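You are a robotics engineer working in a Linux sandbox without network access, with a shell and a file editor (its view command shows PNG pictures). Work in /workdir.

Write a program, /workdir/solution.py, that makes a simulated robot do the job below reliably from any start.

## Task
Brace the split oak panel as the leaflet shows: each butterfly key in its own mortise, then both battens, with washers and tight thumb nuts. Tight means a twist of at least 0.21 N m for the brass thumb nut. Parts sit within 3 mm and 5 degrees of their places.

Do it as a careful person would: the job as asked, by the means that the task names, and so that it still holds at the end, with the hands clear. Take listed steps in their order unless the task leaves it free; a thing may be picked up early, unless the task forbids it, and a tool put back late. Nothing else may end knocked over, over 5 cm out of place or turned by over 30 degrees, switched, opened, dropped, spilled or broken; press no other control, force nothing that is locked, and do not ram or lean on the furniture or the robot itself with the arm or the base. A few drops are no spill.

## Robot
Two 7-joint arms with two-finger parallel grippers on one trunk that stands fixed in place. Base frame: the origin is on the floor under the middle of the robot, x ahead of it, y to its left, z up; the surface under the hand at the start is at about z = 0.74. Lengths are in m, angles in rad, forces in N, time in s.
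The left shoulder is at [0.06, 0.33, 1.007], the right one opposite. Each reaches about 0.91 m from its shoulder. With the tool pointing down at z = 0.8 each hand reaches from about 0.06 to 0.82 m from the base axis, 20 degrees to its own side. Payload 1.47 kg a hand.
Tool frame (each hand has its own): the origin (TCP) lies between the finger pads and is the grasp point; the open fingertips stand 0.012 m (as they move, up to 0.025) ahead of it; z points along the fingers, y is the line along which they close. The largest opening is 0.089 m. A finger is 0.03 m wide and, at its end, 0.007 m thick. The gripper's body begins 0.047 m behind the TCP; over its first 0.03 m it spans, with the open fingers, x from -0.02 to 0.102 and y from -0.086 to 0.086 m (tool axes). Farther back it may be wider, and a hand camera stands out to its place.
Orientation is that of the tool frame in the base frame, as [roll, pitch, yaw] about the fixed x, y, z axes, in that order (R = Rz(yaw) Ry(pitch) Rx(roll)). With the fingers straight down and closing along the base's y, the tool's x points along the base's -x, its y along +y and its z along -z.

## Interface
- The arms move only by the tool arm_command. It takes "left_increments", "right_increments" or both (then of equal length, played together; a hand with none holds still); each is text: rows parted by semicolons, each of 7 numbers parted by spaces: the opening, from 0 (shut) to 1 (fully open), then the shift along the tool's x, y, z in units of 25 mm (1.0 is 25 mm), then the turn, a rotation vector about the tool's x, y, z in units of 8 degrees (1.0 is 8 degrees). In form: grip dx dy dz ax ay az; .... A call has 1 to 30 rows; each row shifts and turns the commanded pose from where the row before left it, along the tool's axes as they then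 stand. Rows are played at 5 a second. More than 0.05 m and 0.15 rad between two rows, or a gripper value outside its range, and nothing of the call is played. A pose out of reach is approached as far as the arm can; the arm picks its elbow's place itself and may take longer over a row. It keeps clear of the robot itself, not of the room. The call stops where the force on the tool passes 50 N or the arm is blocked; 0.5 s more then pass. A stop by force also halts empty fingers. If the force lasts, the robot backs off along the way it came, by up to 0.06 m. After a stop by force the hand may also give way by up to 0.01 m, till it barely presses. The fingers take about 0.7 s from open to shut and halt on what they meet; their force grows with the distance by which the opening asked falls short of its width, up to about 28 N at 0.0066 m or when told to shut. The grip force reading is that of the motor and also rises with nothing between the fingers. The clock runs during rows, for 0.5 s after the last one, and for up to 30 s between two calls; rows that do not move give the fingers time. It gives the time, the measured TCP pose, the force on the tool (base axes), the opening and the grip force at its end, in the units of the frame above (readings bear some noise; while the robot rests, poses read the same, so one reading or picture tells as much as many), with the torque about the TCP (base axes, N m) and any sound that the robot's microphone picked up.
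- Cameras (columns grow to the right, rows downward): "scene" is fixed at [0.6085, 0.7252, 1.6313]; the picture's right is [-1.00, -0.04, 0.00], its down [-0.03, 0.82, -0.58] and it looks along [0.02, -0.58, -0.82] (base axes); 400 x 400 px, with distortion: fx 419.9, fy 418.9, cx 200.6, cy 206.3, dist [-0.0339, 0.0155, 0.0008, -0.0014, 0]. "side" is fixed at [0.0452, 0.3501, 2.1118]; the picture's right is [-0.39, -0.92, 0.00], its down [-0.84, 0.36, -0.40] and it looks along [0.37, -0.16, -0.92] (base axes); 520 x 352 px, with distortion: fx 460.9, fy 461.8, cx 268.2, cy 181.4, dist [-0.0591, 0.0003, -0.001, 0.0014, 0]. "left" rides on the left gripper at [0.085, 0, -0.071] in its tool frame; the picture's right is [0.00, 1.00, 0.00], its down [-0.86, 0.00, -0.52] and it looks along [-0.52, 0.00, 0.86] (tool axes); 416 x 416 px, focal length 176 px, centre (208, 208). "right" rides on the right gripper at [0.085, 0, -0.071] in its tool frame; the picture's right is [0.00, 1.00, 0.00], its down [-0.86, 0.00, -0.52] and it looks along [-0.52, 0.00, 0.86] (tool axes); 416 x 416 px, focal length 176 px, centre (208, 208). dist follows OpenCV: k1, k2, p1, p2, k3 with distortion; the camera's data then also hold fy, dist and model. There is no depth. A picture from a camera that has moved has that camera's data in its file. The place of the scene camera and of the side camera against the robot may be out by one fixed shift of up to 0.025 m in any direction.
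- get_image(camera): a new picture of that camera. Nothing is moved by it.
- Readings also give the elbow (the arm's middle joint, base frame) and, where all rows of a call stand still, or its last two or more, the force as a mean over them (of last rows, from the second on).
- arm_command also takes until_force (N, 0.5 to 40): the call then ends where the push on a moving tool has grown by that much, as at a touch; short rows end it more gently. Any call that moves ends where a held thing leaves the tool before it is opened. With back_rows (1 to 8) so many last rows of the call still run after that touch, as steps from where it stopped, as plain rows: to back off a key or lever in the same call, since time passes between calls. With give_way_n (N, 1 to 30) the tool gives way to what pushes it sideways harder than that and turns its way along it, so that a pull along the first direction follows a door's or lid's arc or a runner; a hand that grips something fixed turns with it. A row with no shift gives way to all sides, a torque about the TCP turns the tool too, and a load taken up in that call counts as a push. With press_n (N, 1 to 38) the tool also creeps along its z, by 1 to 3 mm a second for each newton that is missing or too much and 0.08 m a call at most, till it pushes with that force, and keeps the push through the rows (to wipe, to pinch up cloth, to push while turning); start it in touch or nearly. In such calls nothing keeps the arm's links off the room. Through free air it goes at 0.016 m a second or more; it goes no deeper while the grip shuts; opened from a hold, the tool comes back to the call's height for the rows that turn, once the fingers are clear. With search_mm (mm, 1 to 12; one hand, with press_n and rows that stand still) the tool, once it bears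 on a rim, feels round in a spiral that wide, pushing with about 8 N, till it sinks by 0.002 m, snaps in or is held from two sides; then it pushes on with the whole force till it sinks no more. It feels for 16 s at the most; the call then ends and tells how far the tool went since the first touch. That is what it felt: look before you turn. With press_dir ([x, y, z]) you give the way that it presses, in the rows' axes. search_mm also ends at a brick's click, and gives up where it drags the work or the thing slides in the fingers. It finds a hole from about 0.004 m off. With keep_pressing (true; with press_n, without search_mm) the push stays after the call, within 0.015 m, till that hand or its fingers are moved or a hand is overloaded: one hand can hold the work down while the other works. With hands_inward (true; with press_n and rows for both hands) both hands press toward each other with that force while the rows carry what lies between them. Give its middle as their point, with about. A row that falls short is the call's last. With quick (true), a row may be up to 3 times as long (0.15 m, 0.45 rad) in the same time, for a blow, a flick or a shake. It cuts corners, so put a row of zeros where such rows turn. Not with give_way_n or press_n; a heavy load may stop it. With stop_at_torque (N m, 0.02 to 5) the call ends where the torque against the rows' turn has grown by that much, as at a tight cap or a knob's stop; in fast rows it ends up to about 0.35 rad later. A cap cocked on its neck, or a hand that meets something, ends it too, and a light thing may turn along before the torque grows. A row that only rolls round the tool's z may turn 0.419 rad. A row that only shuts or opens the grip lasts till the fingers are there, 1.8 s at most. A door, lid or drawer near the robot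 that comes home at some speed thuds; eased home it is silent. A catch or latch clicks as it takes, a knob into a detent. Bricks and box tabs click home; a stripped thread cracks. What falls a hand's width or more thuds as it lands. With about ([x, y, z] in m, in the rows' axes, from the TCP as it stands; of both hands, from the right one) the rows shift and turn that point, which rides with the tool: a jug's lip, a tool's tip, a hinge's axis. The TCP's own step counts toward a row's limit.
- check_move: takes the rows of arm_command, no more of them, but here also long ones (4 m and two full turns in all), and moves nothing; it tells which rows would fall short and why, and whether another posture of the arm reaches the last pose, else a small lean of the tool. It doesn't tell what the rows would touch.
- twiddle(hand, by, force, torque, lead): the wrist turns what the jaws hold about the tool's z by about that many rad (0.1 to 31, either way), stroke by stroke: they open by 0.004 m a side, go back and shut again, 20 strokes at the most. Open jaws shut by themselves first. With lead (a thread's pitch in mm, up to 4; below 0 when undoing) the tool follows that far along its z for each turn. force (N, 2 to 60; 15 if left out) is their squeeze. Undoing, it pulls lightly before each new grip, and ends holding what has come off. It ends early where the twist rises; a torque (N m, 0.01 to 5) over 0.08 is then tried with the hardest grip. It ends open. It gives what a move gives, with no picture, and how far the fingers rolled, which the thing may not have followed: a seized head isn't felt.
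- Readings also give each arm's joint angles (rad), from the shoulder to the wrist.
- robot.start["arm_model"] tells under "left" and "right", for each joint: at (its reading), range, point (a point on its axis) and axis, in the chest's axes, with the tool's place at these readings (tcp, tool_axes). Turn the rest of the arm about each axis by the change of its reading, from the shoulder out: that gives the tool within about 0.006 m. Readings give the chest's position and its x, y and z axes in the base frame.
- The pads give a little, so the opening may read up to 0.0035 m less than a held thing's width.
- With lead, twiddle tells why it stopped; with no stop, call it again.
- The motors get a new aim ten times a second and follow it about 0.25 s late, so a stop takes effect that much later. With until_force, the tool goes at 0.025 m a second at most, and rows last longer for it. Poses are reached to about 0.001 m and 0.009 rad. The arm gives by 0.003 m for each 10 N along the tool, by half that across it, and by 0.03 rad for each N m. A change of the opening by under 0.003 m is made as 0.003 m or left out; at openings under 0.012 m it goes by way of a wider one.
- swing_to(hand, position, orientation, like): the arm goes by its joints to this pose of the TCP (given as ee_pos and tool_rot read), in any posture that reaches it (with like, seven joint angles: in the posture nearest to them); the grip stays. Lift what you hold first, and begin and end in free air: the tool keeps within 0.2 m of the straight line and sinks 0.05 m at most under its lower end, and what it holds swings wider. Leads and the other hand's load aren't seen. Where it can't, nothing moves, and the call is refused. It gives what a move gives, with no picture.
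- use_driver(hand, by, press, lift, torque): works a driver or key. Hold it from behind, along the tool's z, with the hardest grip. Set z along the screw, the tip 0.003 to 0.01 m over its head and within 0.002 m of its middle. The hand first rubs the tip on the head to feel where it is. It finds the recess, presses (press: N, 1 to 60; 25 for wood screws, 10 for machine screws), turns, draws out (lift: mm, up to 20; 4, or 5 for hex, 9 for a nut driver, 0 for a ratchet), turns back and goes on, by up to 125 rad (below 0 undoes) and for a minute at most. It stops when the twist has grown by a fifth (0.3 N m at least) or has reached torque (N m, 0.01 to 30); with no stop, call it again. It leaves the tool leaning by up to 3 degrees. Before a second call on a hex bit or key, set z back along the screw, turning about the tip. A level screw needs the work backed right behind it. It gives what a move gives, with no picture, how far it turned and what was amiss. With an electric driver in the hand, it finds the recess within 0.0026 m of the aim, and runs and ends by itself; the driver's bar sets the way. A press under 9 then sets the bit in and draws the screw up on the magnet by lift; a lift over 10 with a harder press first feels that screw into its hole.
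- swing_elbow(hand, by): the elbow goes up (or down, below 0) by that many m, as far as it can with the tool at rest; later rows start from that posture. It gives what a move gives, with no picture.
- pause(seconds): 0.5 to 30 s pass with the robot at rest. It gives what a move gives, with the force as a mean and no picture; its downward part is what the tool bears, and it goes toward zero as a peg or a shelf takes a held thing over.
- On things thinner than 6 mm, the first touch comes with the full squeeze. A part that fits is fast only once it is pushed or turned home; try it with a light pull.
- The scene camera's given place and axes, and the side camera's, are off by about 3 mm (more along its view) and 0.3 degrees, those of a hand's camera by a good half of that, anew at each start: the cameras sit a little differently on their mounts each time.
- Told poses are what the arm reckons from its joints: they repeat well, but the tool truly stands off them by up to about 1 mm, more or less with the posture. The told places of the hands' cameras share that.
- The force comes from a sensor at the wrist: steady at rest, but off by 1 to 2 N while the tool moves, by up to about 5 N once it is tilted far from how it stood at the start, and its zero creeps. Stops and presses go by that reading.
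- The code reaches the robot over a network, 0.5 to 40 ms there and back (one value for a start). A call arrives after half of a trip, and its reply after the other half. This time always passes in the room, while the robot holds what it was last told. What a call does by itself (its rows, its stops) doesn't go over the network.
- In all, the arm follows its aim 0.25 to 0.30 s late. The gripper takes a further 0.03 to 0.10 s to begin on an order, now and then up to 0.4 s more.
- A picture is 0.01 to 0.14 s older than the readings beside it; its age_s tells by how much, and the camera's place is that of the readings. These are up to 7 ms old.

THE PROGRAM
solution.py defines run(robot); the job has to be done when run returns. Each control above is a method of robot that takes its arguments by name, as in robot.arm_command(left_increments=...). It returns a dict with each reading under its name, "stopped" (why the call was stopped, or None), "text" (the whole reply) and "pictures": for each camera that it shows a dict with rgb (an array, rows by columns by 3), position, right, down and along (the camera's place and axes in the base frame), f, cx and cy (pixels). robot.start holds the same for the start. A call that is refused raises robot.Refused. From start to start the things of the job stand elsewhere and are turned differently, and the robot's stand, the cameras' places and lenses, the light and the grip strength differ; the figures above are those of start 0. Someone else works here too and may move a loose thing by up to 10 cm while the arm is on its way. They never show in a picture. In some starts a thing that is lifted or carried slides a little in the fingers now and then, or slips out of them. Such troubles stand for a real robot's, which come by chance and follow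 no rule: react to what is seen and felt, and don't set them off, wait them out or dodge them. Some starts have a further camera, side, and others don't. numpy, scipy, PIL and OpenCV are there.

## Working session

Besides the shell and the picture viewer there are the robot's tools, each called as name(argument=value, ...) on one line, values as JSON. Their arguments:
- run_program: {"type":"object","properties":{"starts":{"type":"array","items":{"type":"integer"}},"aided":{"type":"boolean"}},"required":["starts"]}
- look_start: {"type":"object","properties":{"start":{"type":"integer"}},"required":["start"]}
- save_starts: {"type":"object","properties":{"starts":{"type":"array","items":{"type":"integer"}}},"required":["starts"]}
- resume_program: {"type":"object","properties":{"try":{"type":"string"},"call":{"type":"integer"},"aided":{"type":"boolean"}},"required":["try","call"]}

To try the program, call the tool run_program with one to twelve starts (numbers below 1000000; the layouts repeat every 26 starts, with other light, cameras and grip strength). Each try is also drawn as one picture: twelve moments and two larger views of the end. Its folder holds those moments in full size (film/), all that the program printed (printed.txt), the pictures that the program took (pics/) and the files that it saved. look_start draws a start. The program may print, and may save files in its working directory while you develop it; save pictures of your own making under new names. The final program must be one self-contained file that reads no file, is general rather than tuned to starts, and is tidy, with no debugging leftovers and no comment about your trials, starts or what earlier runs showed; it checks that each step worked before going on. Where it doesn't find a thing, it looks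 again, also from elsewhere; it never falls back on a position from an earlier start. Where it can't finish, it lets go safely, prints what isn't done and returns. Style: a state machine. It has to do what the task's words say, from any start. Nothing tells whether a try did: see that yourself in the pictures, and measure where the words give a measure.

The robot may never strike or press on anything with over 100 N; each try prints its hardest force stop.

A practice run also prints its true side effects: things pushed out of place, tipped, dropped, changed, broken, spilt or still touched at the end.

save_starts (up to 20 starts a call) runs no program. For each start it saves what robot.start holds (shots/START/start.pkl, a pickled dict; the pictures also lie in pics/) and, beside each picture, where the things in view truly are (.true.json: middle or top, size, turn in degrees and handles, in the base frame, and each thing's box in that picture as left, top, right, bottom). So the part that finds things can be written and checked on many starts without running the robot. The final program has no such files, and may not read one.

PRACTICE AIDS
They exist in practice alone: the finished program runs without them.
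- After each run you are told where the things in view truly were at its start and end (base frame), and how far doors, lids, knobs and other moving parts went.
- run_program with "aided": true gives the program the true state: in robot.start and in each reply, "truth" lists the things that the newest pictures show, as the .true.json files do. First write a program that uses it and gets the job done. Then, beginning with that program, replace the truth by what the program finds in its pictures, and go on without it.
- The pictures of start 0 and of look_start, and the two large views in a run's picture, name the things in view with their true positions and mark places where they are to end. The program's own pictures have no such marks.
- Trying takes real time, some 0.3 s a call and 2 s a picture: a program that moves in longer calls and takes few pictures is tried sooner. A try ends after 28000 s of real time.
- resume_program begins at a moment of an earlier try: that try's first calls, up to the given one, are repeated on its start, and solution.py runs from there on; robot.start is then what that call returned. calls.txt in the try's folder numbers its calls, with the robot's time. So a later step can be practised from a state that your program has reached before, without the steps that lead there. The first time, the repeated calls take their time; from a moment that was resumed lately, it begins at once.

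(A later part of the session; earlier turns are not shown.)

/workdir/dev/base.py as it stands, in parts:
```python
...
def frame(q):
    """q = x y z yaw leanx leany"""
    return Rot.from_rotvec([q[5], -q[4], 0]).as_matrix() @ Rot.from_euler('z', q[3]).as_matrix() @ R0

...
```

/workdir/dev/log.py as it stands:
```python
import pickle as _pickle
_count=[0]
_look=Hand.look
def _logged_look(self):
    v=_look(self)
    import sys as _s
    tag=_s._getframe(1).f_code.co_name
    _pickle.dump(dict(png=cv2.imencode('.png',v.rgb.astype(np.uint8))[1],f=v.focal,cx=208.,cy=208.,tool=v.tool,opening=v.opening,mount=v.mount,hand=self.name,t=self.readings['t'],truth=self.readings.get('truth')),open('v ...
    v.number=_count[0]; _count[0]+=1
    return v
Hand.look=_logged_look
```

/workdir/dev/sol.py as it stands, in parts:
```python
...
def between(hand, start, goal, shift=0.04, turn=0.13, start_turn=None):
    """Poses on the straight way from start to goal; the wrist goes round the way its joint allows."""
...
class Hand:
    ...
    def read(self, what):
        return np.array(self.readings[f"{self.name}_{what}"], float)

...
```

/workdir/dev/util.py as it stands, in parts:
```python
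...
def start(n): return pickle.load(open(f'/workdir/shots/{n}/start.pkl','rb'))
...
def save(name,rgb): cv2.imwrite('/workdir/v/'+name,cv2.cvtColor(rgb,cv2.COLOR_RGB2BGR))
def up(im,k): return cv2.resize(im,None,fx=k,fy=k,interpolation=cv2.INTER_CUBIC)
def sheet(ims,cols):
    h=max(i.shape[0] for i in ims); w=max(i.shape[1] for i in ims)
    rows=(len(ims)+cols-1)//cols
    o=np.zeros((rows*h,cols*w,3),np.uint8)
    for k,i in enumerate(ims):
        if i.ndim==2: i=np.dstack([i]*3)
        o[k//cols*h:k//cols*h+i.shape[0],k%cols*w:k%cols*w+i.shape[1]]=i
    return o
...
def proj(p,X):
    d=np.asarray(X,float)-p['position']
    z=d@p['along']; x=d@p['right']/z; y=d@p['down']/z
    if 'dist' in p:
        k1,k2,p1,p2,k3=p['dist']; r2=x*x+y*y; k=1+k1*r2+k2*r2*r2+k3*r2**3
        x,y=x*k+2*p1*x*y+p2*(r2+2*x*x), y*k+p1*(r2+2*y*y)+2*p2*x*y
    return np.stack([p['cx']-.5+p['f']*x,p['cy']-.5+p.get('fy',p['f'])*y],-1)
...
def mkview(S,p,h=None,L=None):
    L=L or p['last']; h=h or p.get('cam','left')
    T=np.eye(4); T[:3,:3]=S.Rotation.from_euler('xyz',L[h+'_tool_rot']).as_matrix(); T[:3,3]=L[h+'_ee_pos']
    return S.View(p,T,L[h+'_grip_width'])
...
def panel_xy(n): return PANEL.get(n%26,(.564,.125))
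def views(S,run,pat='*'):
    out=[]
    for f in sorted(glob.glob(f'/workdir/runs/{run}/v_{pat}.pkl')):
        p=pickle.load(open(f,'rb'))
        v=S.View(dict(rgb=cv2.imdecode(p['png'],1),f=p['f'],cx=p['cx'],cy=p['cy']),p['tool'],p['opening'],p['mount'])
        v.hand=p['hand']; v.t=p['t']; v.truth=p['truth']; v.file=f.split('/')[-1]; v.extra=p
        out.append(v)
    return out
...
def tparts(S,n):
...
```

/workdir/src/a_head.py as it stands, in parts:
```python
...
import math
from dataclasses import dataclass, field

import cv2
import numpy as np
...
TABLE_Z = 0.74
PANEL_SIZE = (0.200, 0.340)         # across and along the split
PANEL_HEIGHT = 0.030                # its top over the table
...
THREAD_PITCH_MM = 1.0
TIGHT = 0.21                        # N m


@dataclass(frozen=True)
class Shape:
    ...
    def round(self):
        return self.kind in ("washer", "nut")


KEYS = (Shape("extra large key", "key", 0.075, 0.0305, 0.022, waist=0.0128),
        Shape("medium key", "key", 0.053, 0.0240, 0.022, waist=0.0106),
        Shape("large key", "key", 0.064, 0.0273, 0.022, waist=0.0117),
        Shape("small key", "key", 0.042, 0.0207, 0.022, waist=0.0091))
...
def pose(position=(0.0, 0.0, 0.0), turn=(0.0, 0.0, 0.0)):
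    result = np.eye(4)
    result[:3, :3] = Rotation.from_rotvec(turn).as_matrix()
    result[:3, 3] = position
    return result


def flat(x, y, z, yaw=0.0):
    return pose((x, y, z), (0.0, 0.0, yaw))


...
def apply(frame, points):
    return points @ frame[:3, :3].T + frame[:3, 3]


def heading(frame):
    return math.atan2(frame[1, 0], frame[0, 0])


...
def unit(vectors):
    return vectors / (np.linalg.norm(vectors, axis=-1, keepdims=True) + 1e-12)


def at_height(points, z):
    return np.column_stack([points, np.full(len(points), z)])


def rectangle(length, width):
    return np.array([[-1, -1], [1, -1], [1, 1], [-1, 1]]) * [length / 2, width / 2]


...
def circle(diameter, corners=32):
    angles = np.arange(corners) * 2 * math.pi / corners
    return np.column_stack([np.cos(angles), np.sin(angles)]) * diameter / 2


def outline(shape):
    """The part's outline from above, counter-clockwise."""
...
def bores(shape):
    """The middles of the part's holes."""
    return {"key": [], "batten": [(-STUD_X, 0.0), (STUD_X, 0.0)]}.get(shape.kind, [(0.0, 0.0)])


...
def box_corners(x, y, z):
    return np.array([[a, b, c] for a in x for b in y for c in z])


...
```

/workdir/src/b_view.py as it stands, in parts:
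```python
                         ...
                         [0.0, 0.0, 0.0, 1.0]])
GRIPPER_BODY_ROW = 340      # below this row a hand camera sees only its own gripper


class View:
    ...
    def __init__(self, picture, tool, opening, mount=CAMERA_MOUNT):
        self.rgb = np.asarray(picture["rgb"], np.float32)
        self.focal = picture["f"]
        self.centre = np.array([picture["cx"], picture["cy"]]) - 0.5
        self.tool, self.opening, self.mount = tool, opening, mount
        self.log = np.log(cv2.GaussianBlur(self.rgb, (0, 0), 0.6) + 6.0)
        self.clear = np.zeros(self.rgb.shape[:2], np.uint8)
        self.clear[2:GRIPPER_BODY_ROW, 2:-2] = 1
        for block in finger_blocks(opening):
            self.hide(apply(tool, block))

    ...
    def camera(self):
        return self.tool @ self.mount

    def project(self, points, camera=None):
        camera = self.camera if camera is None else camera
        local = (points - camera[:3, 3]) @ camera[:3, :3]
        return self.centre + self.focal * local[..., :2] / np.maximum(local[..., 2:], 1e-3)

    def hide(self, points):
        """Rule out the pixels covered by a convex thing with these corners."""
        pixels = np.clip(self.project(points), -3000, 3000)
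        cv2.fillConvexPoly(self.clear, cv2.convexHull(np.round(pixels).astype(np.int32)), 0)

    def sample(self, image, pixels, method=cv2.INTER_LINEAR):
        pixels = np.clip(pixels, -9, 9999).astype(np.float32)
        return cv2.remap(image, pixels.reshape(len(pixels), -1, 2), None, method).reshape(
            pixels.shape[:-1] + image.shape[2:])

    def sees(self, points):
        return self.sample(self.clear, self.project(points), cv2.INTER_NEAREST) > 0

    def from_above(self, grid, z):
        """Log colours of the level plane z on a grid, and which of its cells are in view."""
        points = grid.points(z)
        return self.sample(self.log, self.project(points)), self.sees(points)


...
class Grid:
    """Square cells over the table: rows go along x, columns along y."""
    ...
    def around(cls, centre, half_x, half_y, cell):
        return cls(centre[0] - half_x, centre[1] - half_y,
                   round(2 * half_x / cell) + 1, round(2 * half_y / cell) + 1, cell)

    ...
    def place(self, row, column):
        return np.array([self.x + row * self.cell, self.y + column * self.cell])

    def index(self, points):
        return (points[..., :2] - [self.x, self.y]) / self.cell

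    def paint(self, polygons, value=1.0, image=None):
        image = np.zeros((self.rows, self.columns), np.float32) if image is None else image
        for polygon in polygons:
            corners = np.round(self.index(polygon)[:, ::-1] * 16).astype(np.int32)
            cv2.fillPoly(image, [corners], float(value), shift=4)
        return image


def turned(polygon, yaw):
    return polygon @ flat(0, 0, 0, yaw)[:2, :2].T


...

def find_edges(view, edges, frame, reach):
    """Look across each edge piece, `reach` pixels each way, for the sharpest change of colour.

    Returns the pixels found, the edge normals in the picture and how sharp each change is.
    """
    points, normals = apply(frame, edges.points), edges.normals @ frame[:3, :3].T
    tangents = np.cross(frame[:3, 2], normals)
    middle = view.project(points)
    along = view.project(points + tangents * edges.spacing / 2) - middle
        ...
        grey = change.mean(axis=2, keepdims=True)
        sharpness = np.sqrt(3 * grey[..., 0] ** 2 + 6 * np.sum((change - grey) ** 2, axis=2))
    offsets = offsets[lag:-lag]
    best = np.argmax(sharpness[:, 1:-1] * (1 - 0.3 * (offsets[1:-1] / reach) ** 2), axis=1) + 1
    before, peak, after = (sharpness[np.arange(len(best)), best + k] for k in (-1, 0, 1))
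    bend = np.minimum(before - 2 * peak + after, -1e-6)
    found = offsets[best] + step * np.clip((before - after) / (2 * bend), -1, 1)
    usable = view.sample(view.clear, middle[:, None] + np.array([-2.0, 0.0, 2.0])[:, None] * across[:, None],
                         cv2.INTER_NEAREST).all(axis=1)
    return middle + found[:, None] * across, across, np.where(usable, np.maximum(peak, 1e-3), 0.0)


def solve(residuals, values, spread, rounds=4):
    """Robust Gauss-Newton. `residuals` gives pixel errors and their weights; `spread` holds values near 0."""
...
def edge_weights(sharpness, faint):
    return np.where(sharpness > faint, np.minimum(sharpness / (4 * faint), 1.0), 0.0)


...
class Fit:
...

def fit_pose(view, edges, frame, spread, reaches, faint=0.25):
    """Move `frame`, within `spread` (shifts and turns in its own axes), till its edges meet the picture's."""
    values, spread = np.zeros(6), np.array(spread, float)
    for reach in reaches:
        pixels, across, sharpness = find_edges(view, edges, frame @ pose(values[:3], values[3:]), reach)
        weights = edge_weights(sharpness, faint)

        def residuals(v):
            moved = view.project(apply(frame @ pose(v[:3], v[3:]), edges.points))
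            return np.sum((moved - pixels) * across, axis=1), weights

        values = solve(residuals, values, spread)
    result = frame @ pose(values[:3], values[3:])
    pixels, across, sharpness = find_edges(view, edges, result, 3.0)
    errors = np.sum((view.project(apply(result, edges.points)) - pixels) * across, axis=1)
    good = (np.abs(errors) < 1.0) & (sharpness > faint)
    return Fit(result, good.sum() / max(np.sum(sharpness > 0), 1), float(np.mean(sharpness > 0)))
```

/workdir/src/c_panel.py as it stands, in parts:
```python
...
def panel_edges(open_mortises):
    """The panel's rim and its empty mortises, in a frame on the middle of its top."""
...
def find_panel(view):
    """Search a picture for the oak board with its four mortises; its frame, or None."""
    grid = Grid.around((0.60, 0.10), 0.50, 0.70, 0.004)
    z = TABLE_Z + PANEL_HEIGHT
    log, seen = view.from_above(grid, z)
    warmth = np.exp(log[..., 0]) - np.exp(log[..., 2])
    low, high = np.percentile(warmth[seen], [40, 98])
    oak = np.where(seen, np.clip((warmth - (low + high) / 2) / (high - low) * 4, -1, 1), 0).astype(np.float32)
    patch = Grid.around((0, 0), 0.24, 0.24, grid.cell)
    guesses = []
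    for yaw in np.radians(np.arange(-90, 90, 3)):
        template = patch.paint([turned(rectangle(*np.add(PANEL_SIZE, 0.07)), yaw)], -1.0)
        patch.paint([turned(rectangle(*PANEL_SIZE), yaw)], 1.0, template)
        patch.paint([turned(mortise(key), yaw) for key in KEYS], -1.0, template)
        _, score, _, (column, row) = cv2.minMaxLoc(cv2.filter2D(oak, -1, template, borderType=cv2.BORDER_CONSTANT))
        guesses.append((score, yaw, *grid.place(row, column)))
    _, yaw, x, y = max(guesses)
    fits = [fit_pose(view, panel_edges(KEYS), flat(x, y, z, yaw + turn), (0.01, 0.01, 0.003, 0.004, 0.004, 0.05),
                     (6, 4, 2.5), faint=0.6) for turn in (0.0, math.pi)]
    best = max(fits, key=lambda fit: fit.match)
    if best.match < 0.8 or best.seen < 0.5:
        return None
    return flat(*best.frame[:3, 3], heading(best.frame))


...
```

```bash
cd /workdir && python3 - <<'E'
import re
s=open('src/b_view.py').read()
s=s.replace('''GRIPPER_BODY_ROW = 340      # below this row a hand camera sees only its own gripper
''','''GRIPPER_BODY_ROW = 340      # below this row a hand camera sees only its own gripper
TINTS = np.array([[1 / 3, 1, 0.5], [1 / 3, -1, 0.5], [1 / 3, 0, -1]], np.float32)  # light, red, yellow
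''')
s=s.replace('''        self.log = np.log(cv2.GaussianBlur(self.rgb, (0, 0), 0.6) + 6.0)
''','''        self.tint = np.log(cv2.GaussianBlur(self.rgb, (0, 0), 0.6) + 6.0) @ TINTS
''')
s=s.replace('''    def project(self, points, camera=None):''','''    @cached_property
    def ground(self):
        """The prevailing tint round each pixel. Hidden pixels go alternately high and low, so they cancel."""
        scale, offset = np.float32([40, 250, 120]), np.float32([0, 100, 90])
        code = np.clip(self.tint * scale + offset, 1, 254).astype(np.uint8)
        rows, columns = np.nonzero(self.clear == 0)
        code[rows, columns] = ((rows + columns) % 2 * 255)[:, None]
        return (cv2.medianBlur(code, 81) + np.float32(0.5) - offset) / scale

    def project(self, points, camera=None):''')
s=s.replace('''    def from_above(self, grid, z):
        """Log colours of the level plane z on a grid, and which of its cells are in view."""
        points = grid.points(z)
        return self.sample(self.log, self.project(points)), self.sees(points)
''','''    def from_above(self, image, grid, z):
        """An image laid on the level plane z, cell by cell, and which of the cells are in view."""
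        pixels = self.project(grid.points(z))
        return self.sample(image, pixels), self.sample(self.clear, pixels, cv2.INTER_NEAREST) > 0
''')
open('src/b_view.py','w').write(s)
s=open('src/c_panel.py').read()
s=s.replace('''    log, seen = view.from_above(grid, z)
    warmth = np.exp(log[..., 0]) - np.exp(log[..., 2])
''','''    warmth, seen = view.from_above(view.rgb[..., 0] - view.rgb[..., 2], grid, z)
''')
open('src/c_panel.py','w').write(s)
s=open('src/a_head.py').read()
s=s.replace('from dataclasses import dataclass, field\n','from dataclasses import dataclass, field\nfrom functools import cached_property\n')
open('src/a_head.py','w').write(s)
E
cat > src/d_parts.py <<'E'
# --------------------------------------------------------------------------- the loose parts

@dataclass(eq=False)
class Part:
    shape: Shape
    frame: np.ndarray
    score: float = 0.0

    @property
    def position(self):
        return self.frame[:2, 3]

    @property
    def footprint(self):
        return apply(self.frame, at_height(outline(self.shape), 0.0))[:, :2]


def ramp(values, low, high):
    return np.clip((values - low) / (high - low), 0.0, 1.0)


def likeness(kind, contrast):
    """How well a tint, taken against the ground round it, suits the top of a part of this kind."""
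    light, red, yellow = np.moveaxis(contrast, -1, 0)
    if kind == "key":
        return (ramp(red + 0.3 * light, 0.02, 0.07) * ramp(light, 0.65, 0.45)
                * ramp(red, 0.45, 0.3) * ramp(yellow, 0.5, 0.35))
    if kind == "batten":
        return ramp(light, 0.2, 0.45) * ramp(yellow, 0.5, 0.35) * ramp(yellow, -0.1, 0.0)
    if kind == "washer":
        return ramp(light, 0.35, 0.7) * ramp(yellow, 0.08, -0.02)
    return ramp(yellow + 0.5 * light, 0.3, 0.55) * ramp(yellow, 0.0, 0.25) * ramp(red, 0.45, 0.3)


def evidence(views, kind, grid, z):
    """Blend the views on the plane z: likeness, and the edges' directions as doubled angles."""
    total, weights = np.zeros((grid.rows, grid.columns, 3), np.float32), 0.0
    for view in views:
        tint, seen = view.from_above(view.tint, grid, z)
        ground, _ = view.from_above(view.ground, grid, z)
        down, across = (cv2.Sobel(tint * np.float32([1, 2, 0.7]), -1, *order, scale=1 / 8) for order in ((0, 1), (1, 0)))
        a, b, c = (np.sum(p * q, axis=2) for p, q in ((down, down), (down, across), (across, across)))
        strength = a + c + (grid.cell * 9) ** 2
        rays = unit(grid.points(z) - view.camera[:3, 3])
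        weight = (cv2.erode(seen.astype(np.uint8), None) * rays[..., 2] ** 4).astype(np.float32)[..., None]
        total += weight * np.dstack([likeness(kind, tint - ground), (a - c) / strength, 2 * b / strength])
        weights = weights + weight
    return total / (weights + 0.01)


def template(shape, yaw, cell):
    """What `evidence` shows of a part's top: like inside and unlike round it, with edges between."""
    reach = cell * math.ceil((math.hypot(shape.length, shape.width) / 2 + 0.008) / cell)
    fine = Grid.around((0, 0), reach + cell / 3, reach + cell / 3, cell / 3)
    top = fine.paint([turned(outline(shape), yaw)])
    fine.paint([turned(circle(shape.bore) + middle, yaw) for middle in bores(shape)], 0.0, top)
    solid = top.astype(np.uint8)
    depth = (cv2.distanceTransform(solid, cv2.DIST_L2, 5) - cv2.distanceTransform(1 - solid, cv2.DIST_L2, 5)) * fine.cell
    inside, outside = (depth > 0.001) & (depth < 0.008), (depth < -0.001) & (depth > -0.007)
    down, across = np.gradient(cv2.GaussianBlur(top, (0, 0), 1.5))
    slope = np.hypot(down, across) + 1e-9
    layers = np.dstack([inside / inside.sum() - outside / outside.sum(),
                        (down ** 2 - across ** 2) / slope / slope.sum(), 2 * down * across / slope / slope.sum()])
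    return 9 * cv2.resize(layers.astype(np.float32), None, fx=1 / 3, fy=1 / 3, interpolation=cv2.INTER_AREA)


def match(views, shapes, grid, base=TABLE_Z):
    """Where parts of these shapes, all of one kind, may lie on the level `base`: best first, none overlapping."""
    layers = cv2.split(evidence(views, shapes[0].kind, grid, base + shapes[0].height))
    found = []
    for shape in shapes:
        yaws = np.linspace(0, math.pi, 1 if shape.round else round(shape.length / grid.cell), endpoint=False)
        best, best_yaw = np.zeros_like(layers[0]), np.zeros_like(layers[0])
        for yaw in yaws:
            like, *edge = (cv2.filter2D(layer, -1, kernel, borderType=cv2.BORDER_CONSTANT)
                           for layer, kernel in zip(layers, cv2.split(template(shape, yaw, grid.cell))))
            score = np.sqrt(np.maximum(like, 0) * np.maximum(sum(edge), 0))
            best_yaw[score > best], best = yaw, np.maximum(score, best)
        for row, column in zip(*np.nonzero((best == cv2.dilate(best, np.ones((9, 9)))) & (best > 0.25))):
            found.append(Part(shape, flat(*grid.place(row, column), base, best_yaw[row, column]), best[row, column]))
    kept = []
    for part in sorted(found, key=lambda part: -part.score):
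        if not any(overlap(part, other) for other in kept):
            kept.append(part)
    return kept


def overlap(part, other):
    hulls = [cv2.convexHull(np.float32(each.footprint * 1000)) for each in (part, other)]
    return cv2.intersectConvexConvex(*hulls)[0] > 0.15 * min(map(cv2.contourArea, hulls))
E
dev/build.sh dev/log.py dev/e6.py
cat > dev/t_detect.py <<'E'
import sys,time; sys.path.insert(0,'/workdir/dev')
from util import *; import sol as S, glob
def survey(n,pat='*survey'):
    run=glob.glob(f'/workdir/runs/01[01]_start{n}')[0].split('/')[-1] if n>8 else f'009_start{n}'
    px,py=panel_xy(n); V=views(S,run,pat if n>8 else '*')
    for v in V:
        v.hide(S.box_corners((px-.113,px+.113),(py-.183,py+.183),(.74,.745)))
        v.hide(S.box_corners((px-.1,px+.1),(py-.17,py+.17),(.74,.77)))
    return V
if __name__=='__main__':
  for n in map(int,sys.argv[1:]):
    V=survey(n); px,py=panel_xy(n); T=tparts(S,n); t0=time.time(); line=f'{n}:'
    for shapes,cell in ((S.KEYS,.002),((S.BATTEN,),.003),((S.WASHER,),.002),((S.NUT,),.002)):
        F=S.match(V,shapes,S.Grid.around((px+.04,py),.36,.46,cell))
        good=[];bad=[]
        for p in F:
            m=[(sh,f) for sh,f in T if sh.kind==p.shape.kind and np.hypot(*(f[:2,3]-p.position))<.008]
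            if m and m[0][0] is p.shape: good.append(p.score)
            else: bad.append('%.2f%s(%.2f,%.2f)'%(p.score,'!SIZE' if m else '',p.position[0]-px,p.position[1]-py))
        line+=f' | {shapes[0].kind[0]} {len(good)} min {min(good+[9]):.2f} bad {bad[:1]}'
    print(line,'%.1fs'%(time.time()-t0),flush=True)
E
python3 dev/t_detect.py $(seq 0 25)
```

```text
0: | k 4 min 0.56 bad ['0.33(-0.10,0.27)'] | b 2 min 0.83 bad ['0.26(-0.01,0.42)'] | w 4 min 0.84 bad ['0.41(0.36,-0.23)'] | n 4 min 0.78 bad ['0.85(-0.00,-0.41)'] 5.3s
1: | k 4 min 0.57 bad ['0.41(0.32,0.01)'] | b 2 min 0.88 bad ['0.27(-0.01,0.42)'] | w 4 min 0.84 bad ['0.31(0.39,0.20)'] | n 4 min 0.83 bad ['0.81(-0.18,-0.41)'] 5.1s
2: | k 4 min 0.63 bad ['0.37(0.32,0.02)'] | b 2 min 0.86 bad ['0.27(-0.01,0.41)'] | w 4 min 0.71 bad ['0.34(0.38,0.20)'] | n 4 min 0.63 bad ['0.84(0.00,-0.41)'] 5.2s
3: | k 4 min 0.69 bad ['0.35(0.36,-0.21)'] | b 2 min 0.87 bad ['0.26(-0.01,0.41)'] | w 4 min 0.90 bad ['0.44(-0.04,0.24)'] | n 4 min 0.58 bad ['0.71(-0.12,-0.41)'] 5.2s
4: | k 4 min 0.77 bad ['0.52(-0.00,-0.34)'] | b 2 min 0.83 bad ['0.28(-0.01,0.41)'] | w 4 min 0.75 bad ['0.36(0.38,0.20)'] | n 4 min 0.87 bad ['0.90(-0.18,-0.41)'] 5.3s
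5: | k 4 min 0.72 bad ['0.40(0.31,-0.00)'] | b 2 min 0.80 bad ['0.26(-0.01,0.41)'] | w 4 min 0.80 bad ['0.38(0.38,0.18)'] | n 4 min 0.84 bad ['0.87(-0.18,-0.41)'] 5.1s
6: | k 4 min 0.74 bad ['0.36(0.23,-0.08)'] | b 2 min 0.81 bad ['0.26(-0.00,0.41)'] | w 4 min 0.76 bad ['0.27(0.22,-0.09)'] | n 4 min 0.84 bad ['0.86(0.00,-0.42)'] 5.0s
7: | k 4 min 0.53 bad ['0.56(-0.06,-0.35)'] | b 2 min 0.85 bad ['0.26(-0.01,0.41)'] | w 4 min 0.86 bad ['0.71(-0.18,-0.42)'] | n 4 min 0.80 bad ['0.85(-0.12,-0.41)'] 5.3s
8: | k 4 min 0.76 bad ['0.36(0.23,-0.18)'] | b 2 min 0.84 bad ['0.28(-0.01,0.42)'] | w 4 min 0.92 bad ['0.27(0.22,-0.21)'] | n 4 min 0.32 bad ['0.85(0.00,-0.41)'] 5.2s
9: | k 4 min 0.83 bad ['0.38(0.24,0.01)'] | b 2 min 0.87 bad ['0.26(-0.01,0.42)'] | w 4 min 0.88 bad ['0.34(0.38,-0.22)'] | n 4 min 0.77 bad ['0.88(-0.12,-0.41)'] 5.2s
10: | k 4 min 0.82 bad ['0.38(0.23,-0.10)'] | b 2 min 0.84 bad ['0.26(-0.01,0.42)'] | w 4 min 0.93 bad ['0.27(0.22,-0.03)'] | n 4 min 0.88 bad ['0.88(-0.12,-0.41)'] 5.2s
11: | k 4 min 0.77 bad ['0.39(-0.19,-0.36)'] | b 2 min 0.91 bad [] | w 4 min 0.82 bad ['0.63(-0.17,0.24)'] | n 4 min 0.49 bad ['0.88(-0.06,-0.41)'] 5.1s
12: | k 4 min 0.52 bad ['0.39(-0.30,-0.35)'] | b 2 min 0.87 bad ['0.26(-0.01,0.42)'] | w 4 min 0.89 bad ['0.26(0.38,0.21)'] | n 4 min 0.82 bad ['0.85(-0.12,-0.41)'] 5.0s
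13: | k 4 min 0.72 bad ['0.44(-0.06,0.24)'] | b 2 min 0.81 bad ['0.27(-0.01,0.41)'] | w 4 min 0.86 bad ['0.27(0.39,-0.20)'] | n 4 min 0.80 bad ['0.80(-0.12,-0.41)'] 5.0s
14: | k 4 min 0.73 bad ['0.41(-0.29,-0.34)'] | b 2 min 0.87 bad ['0.30(-0.01,0.41)'] | w 4 min 0.88 bad ['0.91(0.00,-0.42)'] | n 4 min 0.83 bad ['0.83(-0.18,-0.41)'] 5.0s
15: | k 4 min 0.72 bad ['0.37(-0.30,-0.35)'] | b 2 min 0.88 bad ['0.25(-0.01,0.42)'] | w 4 min 0.88 bad ['0.25(0.38,-0.20)'] | n 4 min 0.77 bad ['0.89(-0.18,-0.41)'] 5.0s
16: | k 4 min 0.79 bad ['0.42(0.23,-0.08)'] | b 2 min 0.86 bad ['0.26(-0.01,0.42)'] | w 4 min 0.86 bad ['0.27(0.39,-0.20)'] | n 4 min 0.87 bad ['0.91(-0.18,-0.41)'] 4.9s
17: | k 4 min 0.73 bad ['0.38(0.23,-0.08)'] | b 2 min 0.90 bad ['0.26(-0.01,0.42)'] | w 4 min 0.91 bad ['0.27(0.22,0.01)'] | n 4 min 0.86 bad ['0.88(-0.18,-0.41)'] 4.9s
18: | k 4 min 0.75 bad ['0.43(-0.07,0.24)'] | b 2 min 0.82 bad ['0.27(-0.01,0.42)'] | w 4 min 0.88 bad ['0.40(-0.26,0.25)'] | n 4 min 0.44 bad ['0.85(-0.12,-0.41)'] 4.9s
19: | k 4 min 0.72 bad ['0.46(0.06,-0.33)'] | b 2 min 0.88 bad ['0.26(-0.01,0.41)'] | w 4 min 0.88 bad ['0.29(0.38,0.20)'] | n 4 min 0.81 bad ['0.90(-0.18,-0.41)'] 5.1s
20: | k 4 min 0.79 bad ['0.39(0.23,-0.06)'] | b 2 min 0.83 bad ['0.26(-0.01,0.42)'] | w 4 min 0.92 bad ['0.33(0.39,0.22)'] | n 4 min 0.87 bad ['0.87(-0.18,-0.41)'] 5.2s
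21: | k 4 min 0.73 bad ['0.42(-0.08,0.22)'] | b 2 min 0.85 bad [] | w 4 min 0.85 bad ['0.34(0.38,-0.19)'] | n 4 min 0.80 bad ['0.90(-0.18,-0.41)'] 5.1s
22: | k 4 min 0.70 bad ['0.48(0.23,-0.40)'] | b 2 min 0.88 bad ['0.28(-0.01,0.41)'] | w 4 min 0.79 bad ['0.30(0.38,0.21)'] | n 4 min 0.78 bad ['0.91(-0.18,-0.41)'] 5.1s
23: | k 4 min 0.64 bad ['0.38(0.23,-0.08)'] | b 2 min 0.88 bad [] | w 4 min 0.89 bad ['0.30(0.39,-0.20)'] | n 4 min 0.84 bad ['0.87(-0.12,-0.41)'] 5.0s
24: | k 4 min 0.76 bad ['0.38(0.23,-0.08)'] | b 2 min 0.88 bad [] | w 4 min 0.85 bad ['0.69(-0.18,-0.42)'] | n 4 min 0.82 bad ['0.85(-0.06,-0.41)'] 5.1s
25: | k 4 min 0.64 bad ['0.37(0.23,-0.17)'] | b 2 min 0.90 bad ['0.27(-0.01,0.41)'] | w 4 min 0.89 bad ['0.59(0.00,-0.42)'] | n 4 min 0.84 bad ['0.89(-0.18,-0.41)'] 4.9s
```

```bash
cd /workdir && cat > /tmp/a.py <<'E'
import sys; sys.path.insert(0,'/workdir/dev')
from t_detect import *
ims=[]
for n,kind,xy in ((8,'n',(.325,.27)),(11,'n',(.398,.462)),(18,'n',(.311,.371)),(14,'c',(.564,-.388)),(7,'k',(.39,-.014)),(12,'k',(.35,0)),(7,'k',(.504,-.325)),(4,'k',(.564,-.315))):
    V=survey(n); row=[]
    for v in sorted(V,key=lambda v:np.hypot(*(v.camera[:2,3]-xy)))[:3]:
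        im,seen=v.from_above(v.rgb,S.Grid.around(xy,.05,.05,.0005),.756); row.append(u8(im*np.where(seen,1,.5)[...,None])[::-1,::-1])
    ims.append(np.vstack(row))
save('a.png',np.hstack(ims))
E
python3 /tmp/a.py
```

```text
(no output)
```

View /workdir/v/a.png

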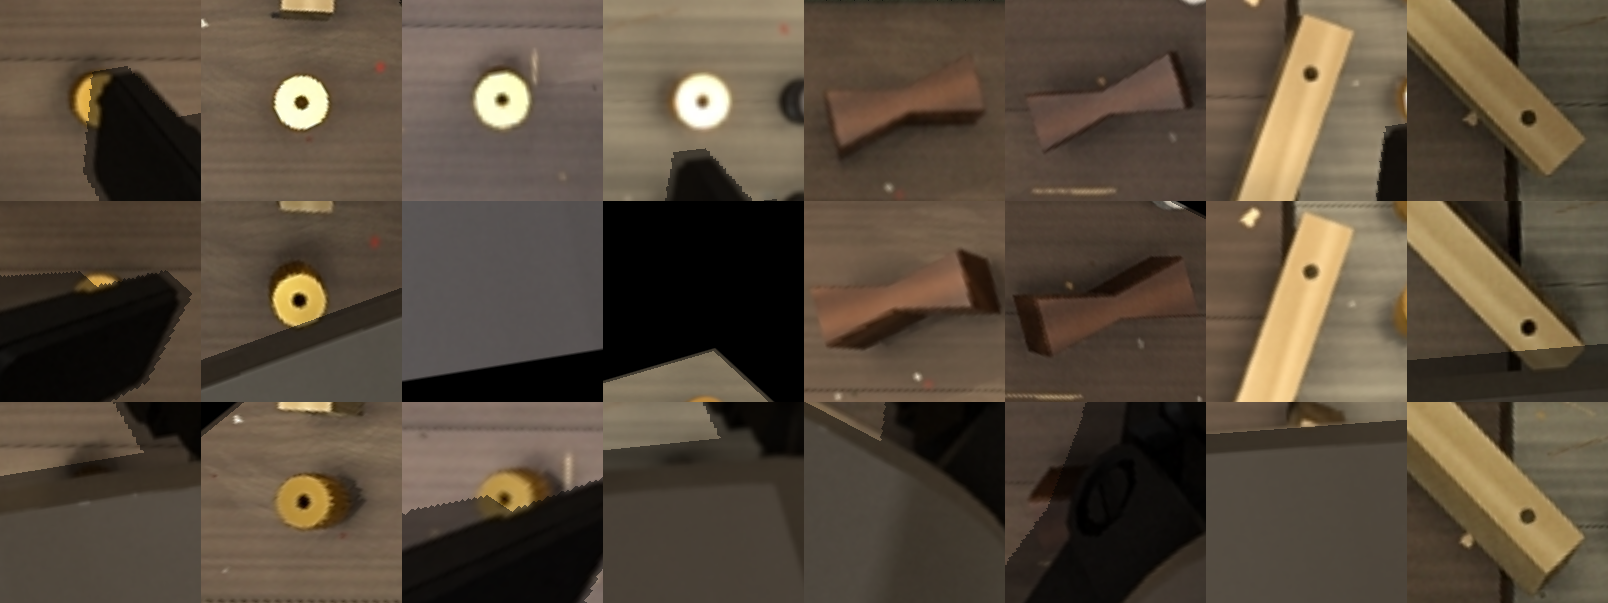

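```bash
cd /workdir && ls runs/005_start0 | tr '\n' ' ' && cat > /tmp/a.py <<'E'
import sys; sys.path.insert(0,'/workdir/dev')
from util import *
import glob
ims=[]
for f in sorted(glob.glob('runs/005_start0/pic_*.pkl')):
    if 'held' in f or 'over' in f or 'touch' in f:
        p=pickle.load(open(f,'rb')); print(f.split('/')[-1],p['last']['left_ee_pos'],p['last']['left_grip_width'])
        ims.append(up(p['rgb'][130:340,68:348],2))
save('a.png',sheet(ims,3))
E
python3 /tmp/a.py
```

```text
calls.txt film film.png pic_000_left_keyfar.pkl pic_001_left_keynear.pkl pic_002_left_keyat.pkl pic_003_left_keyshut.pkl pic_004_left_keyheld.pkl pic_005_left_keyover.pkl pic_006_left_keytouch.pkl pic_007_left_keyin.pkl pic_008_left_keydone.pkl pic_009_left_batfar.pkl pic_010_left_batnear.pkl pic_011_left_batat.pkl pic_012_left_batshut.pkl pic_013_left_batheld.pkl pic_014_left_batover.pkl pic_015_left_battouch.pkl pic_016_left_batin.pkl pic_017_left_batdone.pkl pic_018_left_wasfar.pkl pic_019_left_wasnear.pkl pic_020_left_wasat.pkl pic_021_left_wasshut.pkl pic_022_left_washeld.pkl pic_023_left_wasover.pkl pic_024_left_wastouch.pkl pic_025_left_wasin.pkl pic_026_left_wasdone.pkl pic_027_left_nutfar.pkl pic_028_left_nutnear.pkl pic_029_left_nutat.pkl pic_030_left_nutshut.pkl pic_031_left_nutheld.pkl pic_032_left_nutover.pkl pic_033_left_nuttouch.pkl pics printed.txt solution.py pic_004_left_keyheld.pkl [0.5884, 0.4745, 0.8692] 0.064
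pic_005_left_keyover.pkl [0.6129, 0.1539, 0.8075] 0.064
pic_006_left_keytouch.pkl [0.6142, 0.1532, 0.7947] 0.064
pic_013_left_batheld.pkl [0.4537, 0.3729, 0.8724] 0.0259
pic_014_left_batover.pkl [0.6136, 0.2108, 0.8419] 0.0259
pic_015_left_battouch.pkl [0.6145, 0.2111, 0.8308] 0.0259
pic_022_left_washeld.pkl [0.4443, -0.0849, 0.8699] 0.0241
pic_023_left_wasover.pkl [0.5461, 0.2108, 0.838] 0.0241
pic_024_left_wastouch.pkl [0.5457, 0.2108, 0.8149] 0.0241
pic_031_left_nutheld.pkl [0.6318, 0.405, 0.8704] 0.028
pic_032_left_nutover.pkl [0.5462, 0.2111, 0.84] 0.028
pic_033_left_nuttouch.pkl [0.5457, 0.211, 0.8378] 0.028
```

View /workdir/v/a.png

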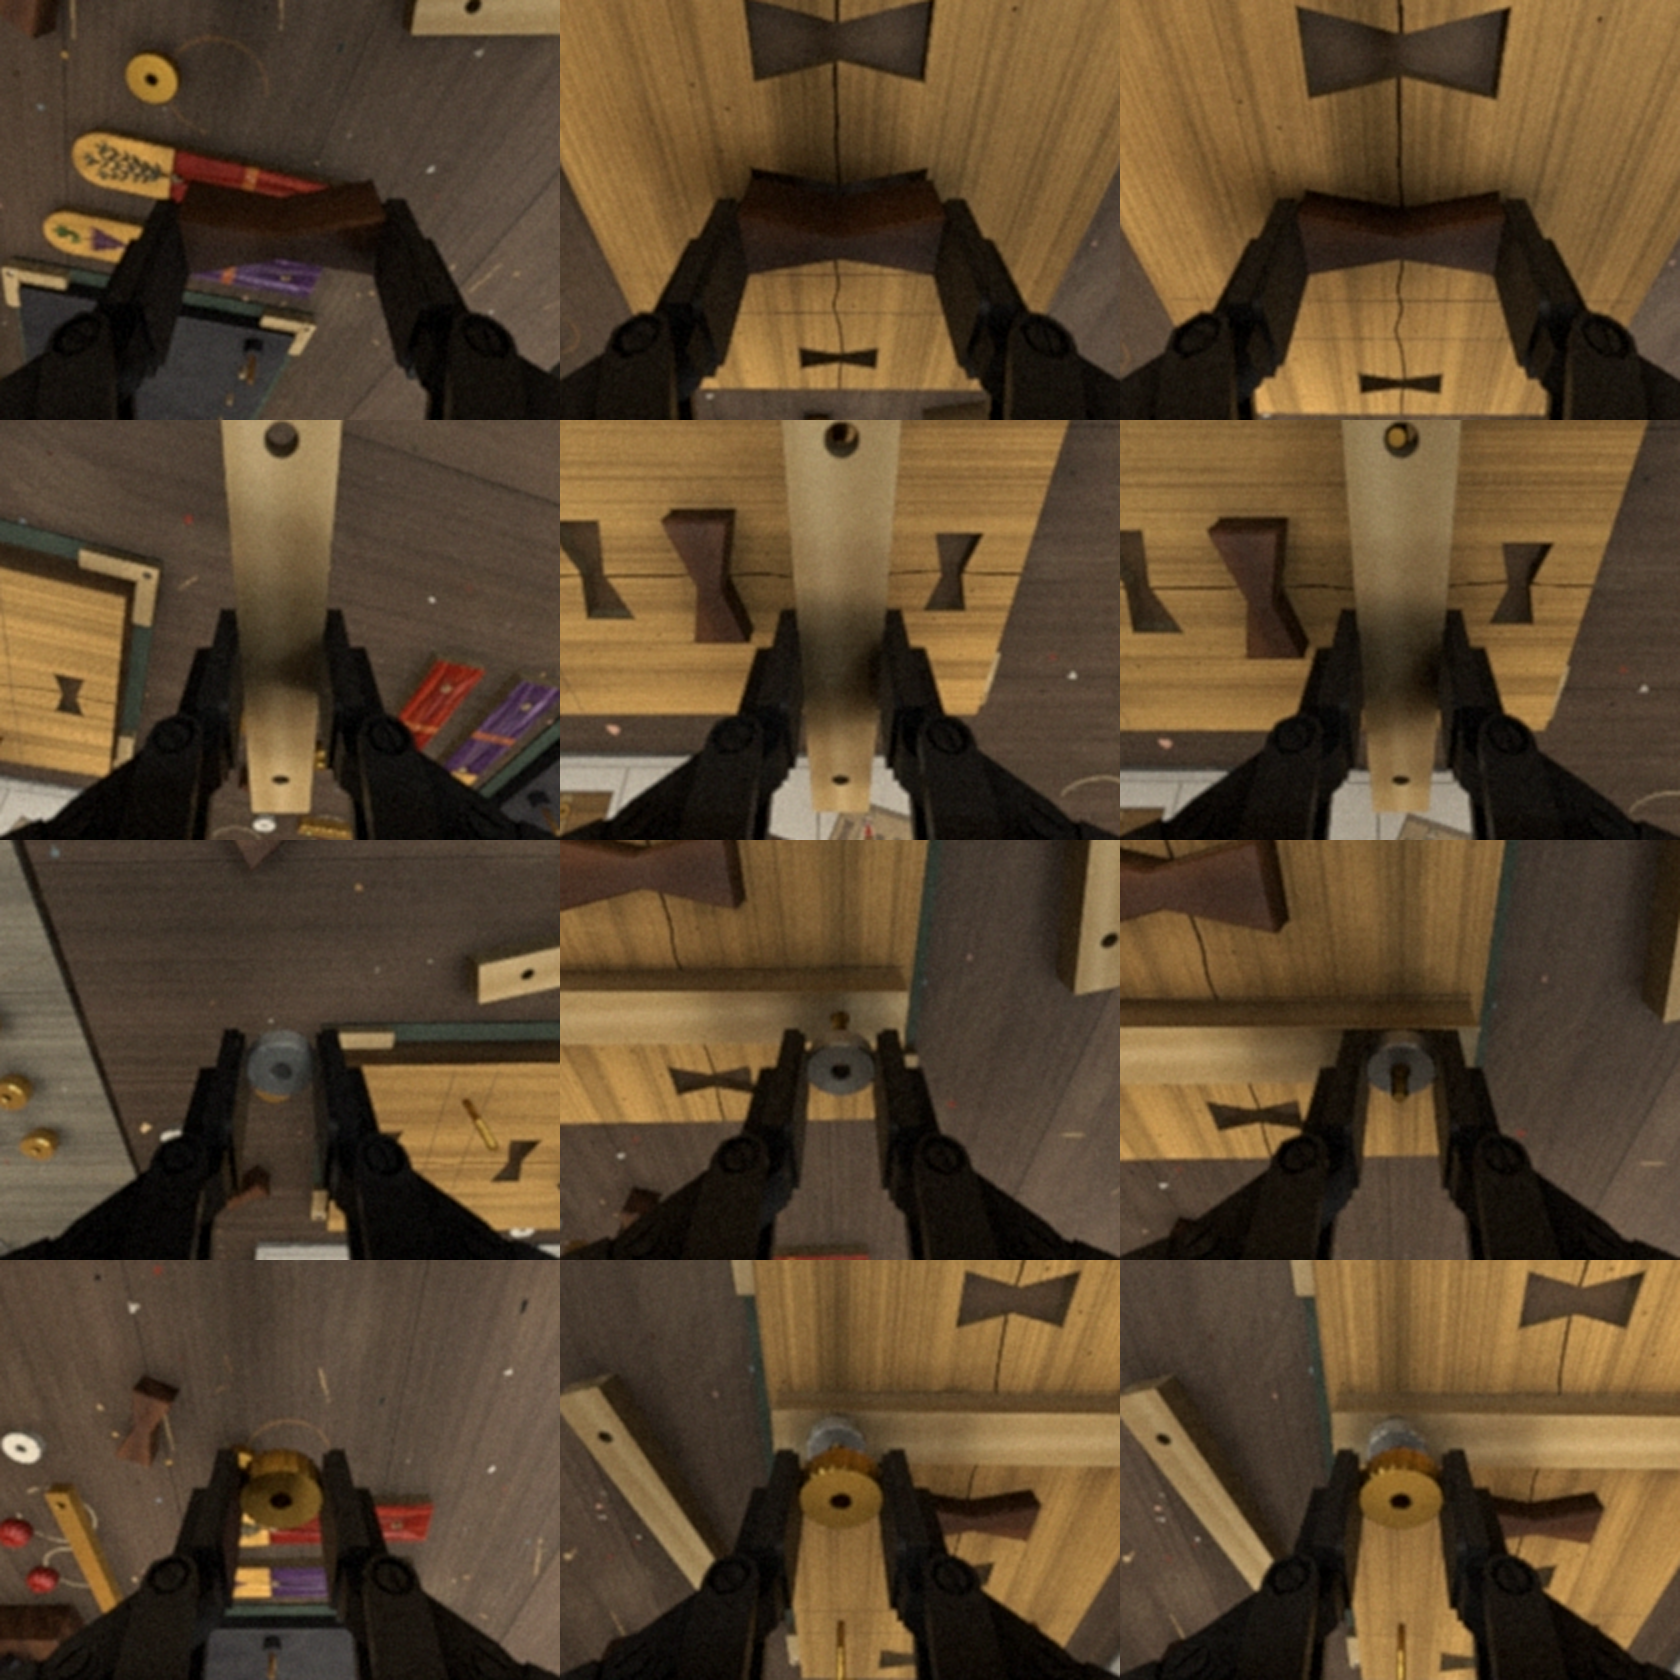

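```bash
cd /workdir && python3 - <<'E'
s=open('src/b_view.py').read()
a=s.index('@dataclass\nclass Edges:'); b=s.index('def find_edges')
s=s[:a]+'''@dataclass
class Edges:
    """Short pieces of a thing's edges in its own frame; normals point from light to dark if `signed`."""
    points: np.ndarray
    normals: np.ndarray
    spacing: float
    signed: bool = False
    lower: np.ndarray = False       # pieces under a side face, which show only where it faces the camera


'''+s[b:]
s=s.replace('''                         cv2.INTER_NEAREST).all(axis=1)
''','''                         cv2.INTER_NEAREST).all(axis=1)
    usable &= ~(edges.lower & (np.sum(unit(view.camera[:3, 3] - points) * normals, axis=1) < 0.15))
''')
a=s.index('def fit_pose')
s=s[:a]+'''def fit_pose(views, edges, frame, spread, reaches, faint=0.25, in_hand=False):
    """Move `frame`, within `spread` (shifts and turns in its own axes), till its edges meet the pictures'.

    The frame of a thing `in_hand` is given in the tool's frame.
    """
    def frames(v):
        return [(view.tool if in_hand else np.eye(4)) @ frame @ pose(v[:3], v[3:]) for view in views]

    def residuals(v):
        return np.concatenate([np.sum((view.project(apply(there, edges.points)) - pixels) * across, axis=1)
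                               for view, there, (pixels, across, _) in zip(views, frames(v), found)]), weights

    values = np.zeros(6)
    for turn, reach in enumerate((*reaches, 3.0)):
        found = [find_edges(view, edges, there, reach) for view, there in zip(views, frames(values))]
        sharpness = np.concatenate([each[2] for each in found])
        weights = edge_weights(sharpness, faint)
        if turn < len(reaches):
            values = solve(residuals, values, np.array(spread, float))
    good = (np.abs(residuals(values)[0]) < 1.0) & (sharpness > faint)
    return Fit(frame @ pose(values[:3], values[3:]), good.sum() / max(np.sum(sharpness > 0), 1),
               float(np.mean(sharpness > 0)))
'''
open('src/b_view.py','w').write(s)
s=open('src/c_panel.py').read()
s=s.replace('''fit_pose(view, panel_edges(KEYS), flat(x, y, z, yaw + turn), (0.01''','''fit_pose([view], panel_edges(KEYS), flat(x, y, z, yaw + turn), (0.01''')
s+='''

def panel_corners(panel, margin=0.0):
    rim = rectangle(*np.add(PANEL_SIZE, 2 * margin))
    return apply(panel, np.vstack([at_height(rim, 0.0), at_height(rim, -PANEL_HEIGHT)]))


# --------------------------------------------------------------------------- the leaflet

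def leaflet_corners(leaflet):
    """The leaflet stands like a tent; its frame lies mid-way along its front edge, x pointing into it."""
    width = (-LEAFLET_WIDTH / 2, LEAFLET_WIDTH / 2)
    return apply(leaflet, np.vstack([box_corners((0.0, LEAFLET_DEPTH), width, (0.0,)),
                                     box_corners((LEAFLET_LEAN,), width, (LEAFLET_HEIGHT,))]))


def find_leaflet(views, panel):
    """Search for the long white edge where the leaflet meets the table; its frame, or None."""
    grid = Grid.around(panel[:2, 3], 0.5, 0.5, 0.003)
    total, count = 0.0, 0.01
    for view in views:
        light, seen = view.from_above(view.rgb[..., 2], grid, TABLE_Z)
        white = ramp(light / np.percentile(light[seen], 30), 1.8, 2.6)
        total, count = total + np.where(seen, 2 * white - 1, 0), count + seen
    white = (total / count).astype(np.float32)
    patch = Grid.around((0, 0), 0.27, 0.27, grid.cell)
    guesses = []
    for yaw in np.radians(np.arange(-30, 31)):
        front = patch.paint([turned(rectangle(0.03, LEAFLET_WIDTH + 0.08), yaw)])
        paper = patch.paint([turned(rectangle(0.015, LEAFLET_WIDTH) + [0.0075, 0.0], yaw)])
        template = paper / paper.sum() - front * (1 - paper) / np.sum(front * (1 - paper))
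        _, score, _, (column, row) = cv2.minMaxLoc(cv2.filter2D(white, -1, template, borderType=cv2.BORDER_CONSTANT))
        guesses.append((score, yaw, *grid.place(row, column)))
    score, yaw, x, y = max(guesses)
    return flat(x, y, TABLE_Z, yaw) if score > 1.0 else None
'''
open('src/c_panel.py','w').write(s)
s=open('src/a_head.py').read()
s=s.replace('''TIGHT = 0.21                        # N m
''','''TIGHT = 0.21                        # N m
LEAFLET_WIDTH, LEAFLET_DEPTH, LEAFLET_HEIGHT = 0.43, 0.22, 0.27
LEAFLET_LEAN = 0.152                # its ridge stands this far behind its front edge
''')
s=s.replace('''def at_height(''','''def ramp(values, low, high):
    return np.clip((values - low) / (high - low), 0.0, 1.0)


def at_height(''')
open('src/a_head.py','w').write(s)
s=open('src/d_parts.py').read()
s=s.replace('''def ramp(values, low, high):
    return np.clip((values - low) / (high - low), 0.0, 1.0)


''','')
s=s.replace("ramp(yellow, 0.08, -0.02)","ramp(yellow, 0.0, -0.08)")
s=s.replace("ramp(yellow + 0.5 * light, 0.3, 0.55) * ramp(yellow, 0.0, 0.25)","ramp(yellow + 0.5 * light, 0.3, 0.5) * ramp(yellow, -0.1, 0.03)")
open('src/d_parts.py','w').write(s)
E
dev/build.sh dev/log.py dev/e6.py
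cat > /tmp/a.py <<'E'
import sys; sys.path.insert(0,'/workdir/dev')
from util import *; import sol as S, time
ims=[]
for n in range(26):
    st=start(n); px,py=panel_xy(n); panel=S.flat(px,py,.77)
    V=[mkview(S,st['pictures'][h],h,st) for h in ('left','right')]
    L=S.find_leaflet(V,panel)
    line=f'{n} '+(str(np.round([L[0,3]-px,L[1,3]-py,S.heading(L)],3)) if L is not None else 'none')
    if n>8:
        run=glob.glob(f'/workdir/runs/01[01]_start{n}')[0].split('/')[-1]
        W=views(S,run,'*survey'); L2=S.find_leaflet(W+views(S,run,'*cal'),panel); line+=' '+(str(np.round([L2[0,3]-px,L2[1,3]-py,S.heading(L2)],3)) if L2 is not None else 'none')
    print(line)
    if n in (0,3,9,14,20,24):
        p=st['pictures']['scene']; im=up(p['rgb'],1.4).copy()
        for q in proj(p,S.leaflet_corners(L)): cv2.circle(im,tuple(int(x) for x in (q+.5)*1.4),3,(255,0,0),-1)
        ims.append(im)
save('a.png',sheet(ims,3))
E
python3 /tmp/a.py
```

```text
0 [ 0.196 -0.023  0.   ]
1 [0.22  0.007 0.   ]
2 [0.214 0.013 0.   ]
3 [0.217 0.01  0.   ]
4 [0.22 0.01 0.  ]
5 [ 0.205 -0.005 -0.035]
6 [ 0.217 -0.002  0.   ]
7 [ 0.217  0.007 -0.035]
8 [ 0.217 -0.011  0.   ]
9 [ 0.202 -0.02   0.035] [ 0.199 -0.026  0.035]
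10 [ 0.214 -0.011  0.   ] [ 0.208 -0.02   0.   ]
11 [ 0.214 -0.02   0.   ] [ 0.214 -0.023  0.   ]
12 [0.211 0.016 0.   ] [0.211 0.007 0.   ]
13 [ 0.214 -0.002  0.   ] [ 0.214 -0.002  0.   ]
14 [0.223 0.007 0.   ] [ 0.214 -0.002  0.   ]
15 [0.217 0.007 0.   ] [0.214 0.001 0.   ]
16 [0.22 0.01 0.  ] [ 0.217 -0.002  0.   ]
17 [0.22 0.01 0.  ] [0.214 0.001 0.   ]
18 [0.208 0.01  0.   ] [0.205 0.004 0.   ]
19 [0.217 0.004 0.   ] [0.214 0.001 0.   ]
20 [0.217 0.031 0.   ] [0.214 0.019 0.   ]
21 [0.202 0.016 0.035] [0.199 0.007 0.035]
22 [ 0.205  0.019 -0.035] [ 0.199  0.01  -0.035]
23 [0.22 0.01 0.  ] [0.214 0.001 0.   ]
24 [0.223 0.01  0.   ] [ 0.214 -0.002  0.   ]
25 [0.223 0.01  0.   ] [ 0.217 -0.005  0.   ]
```

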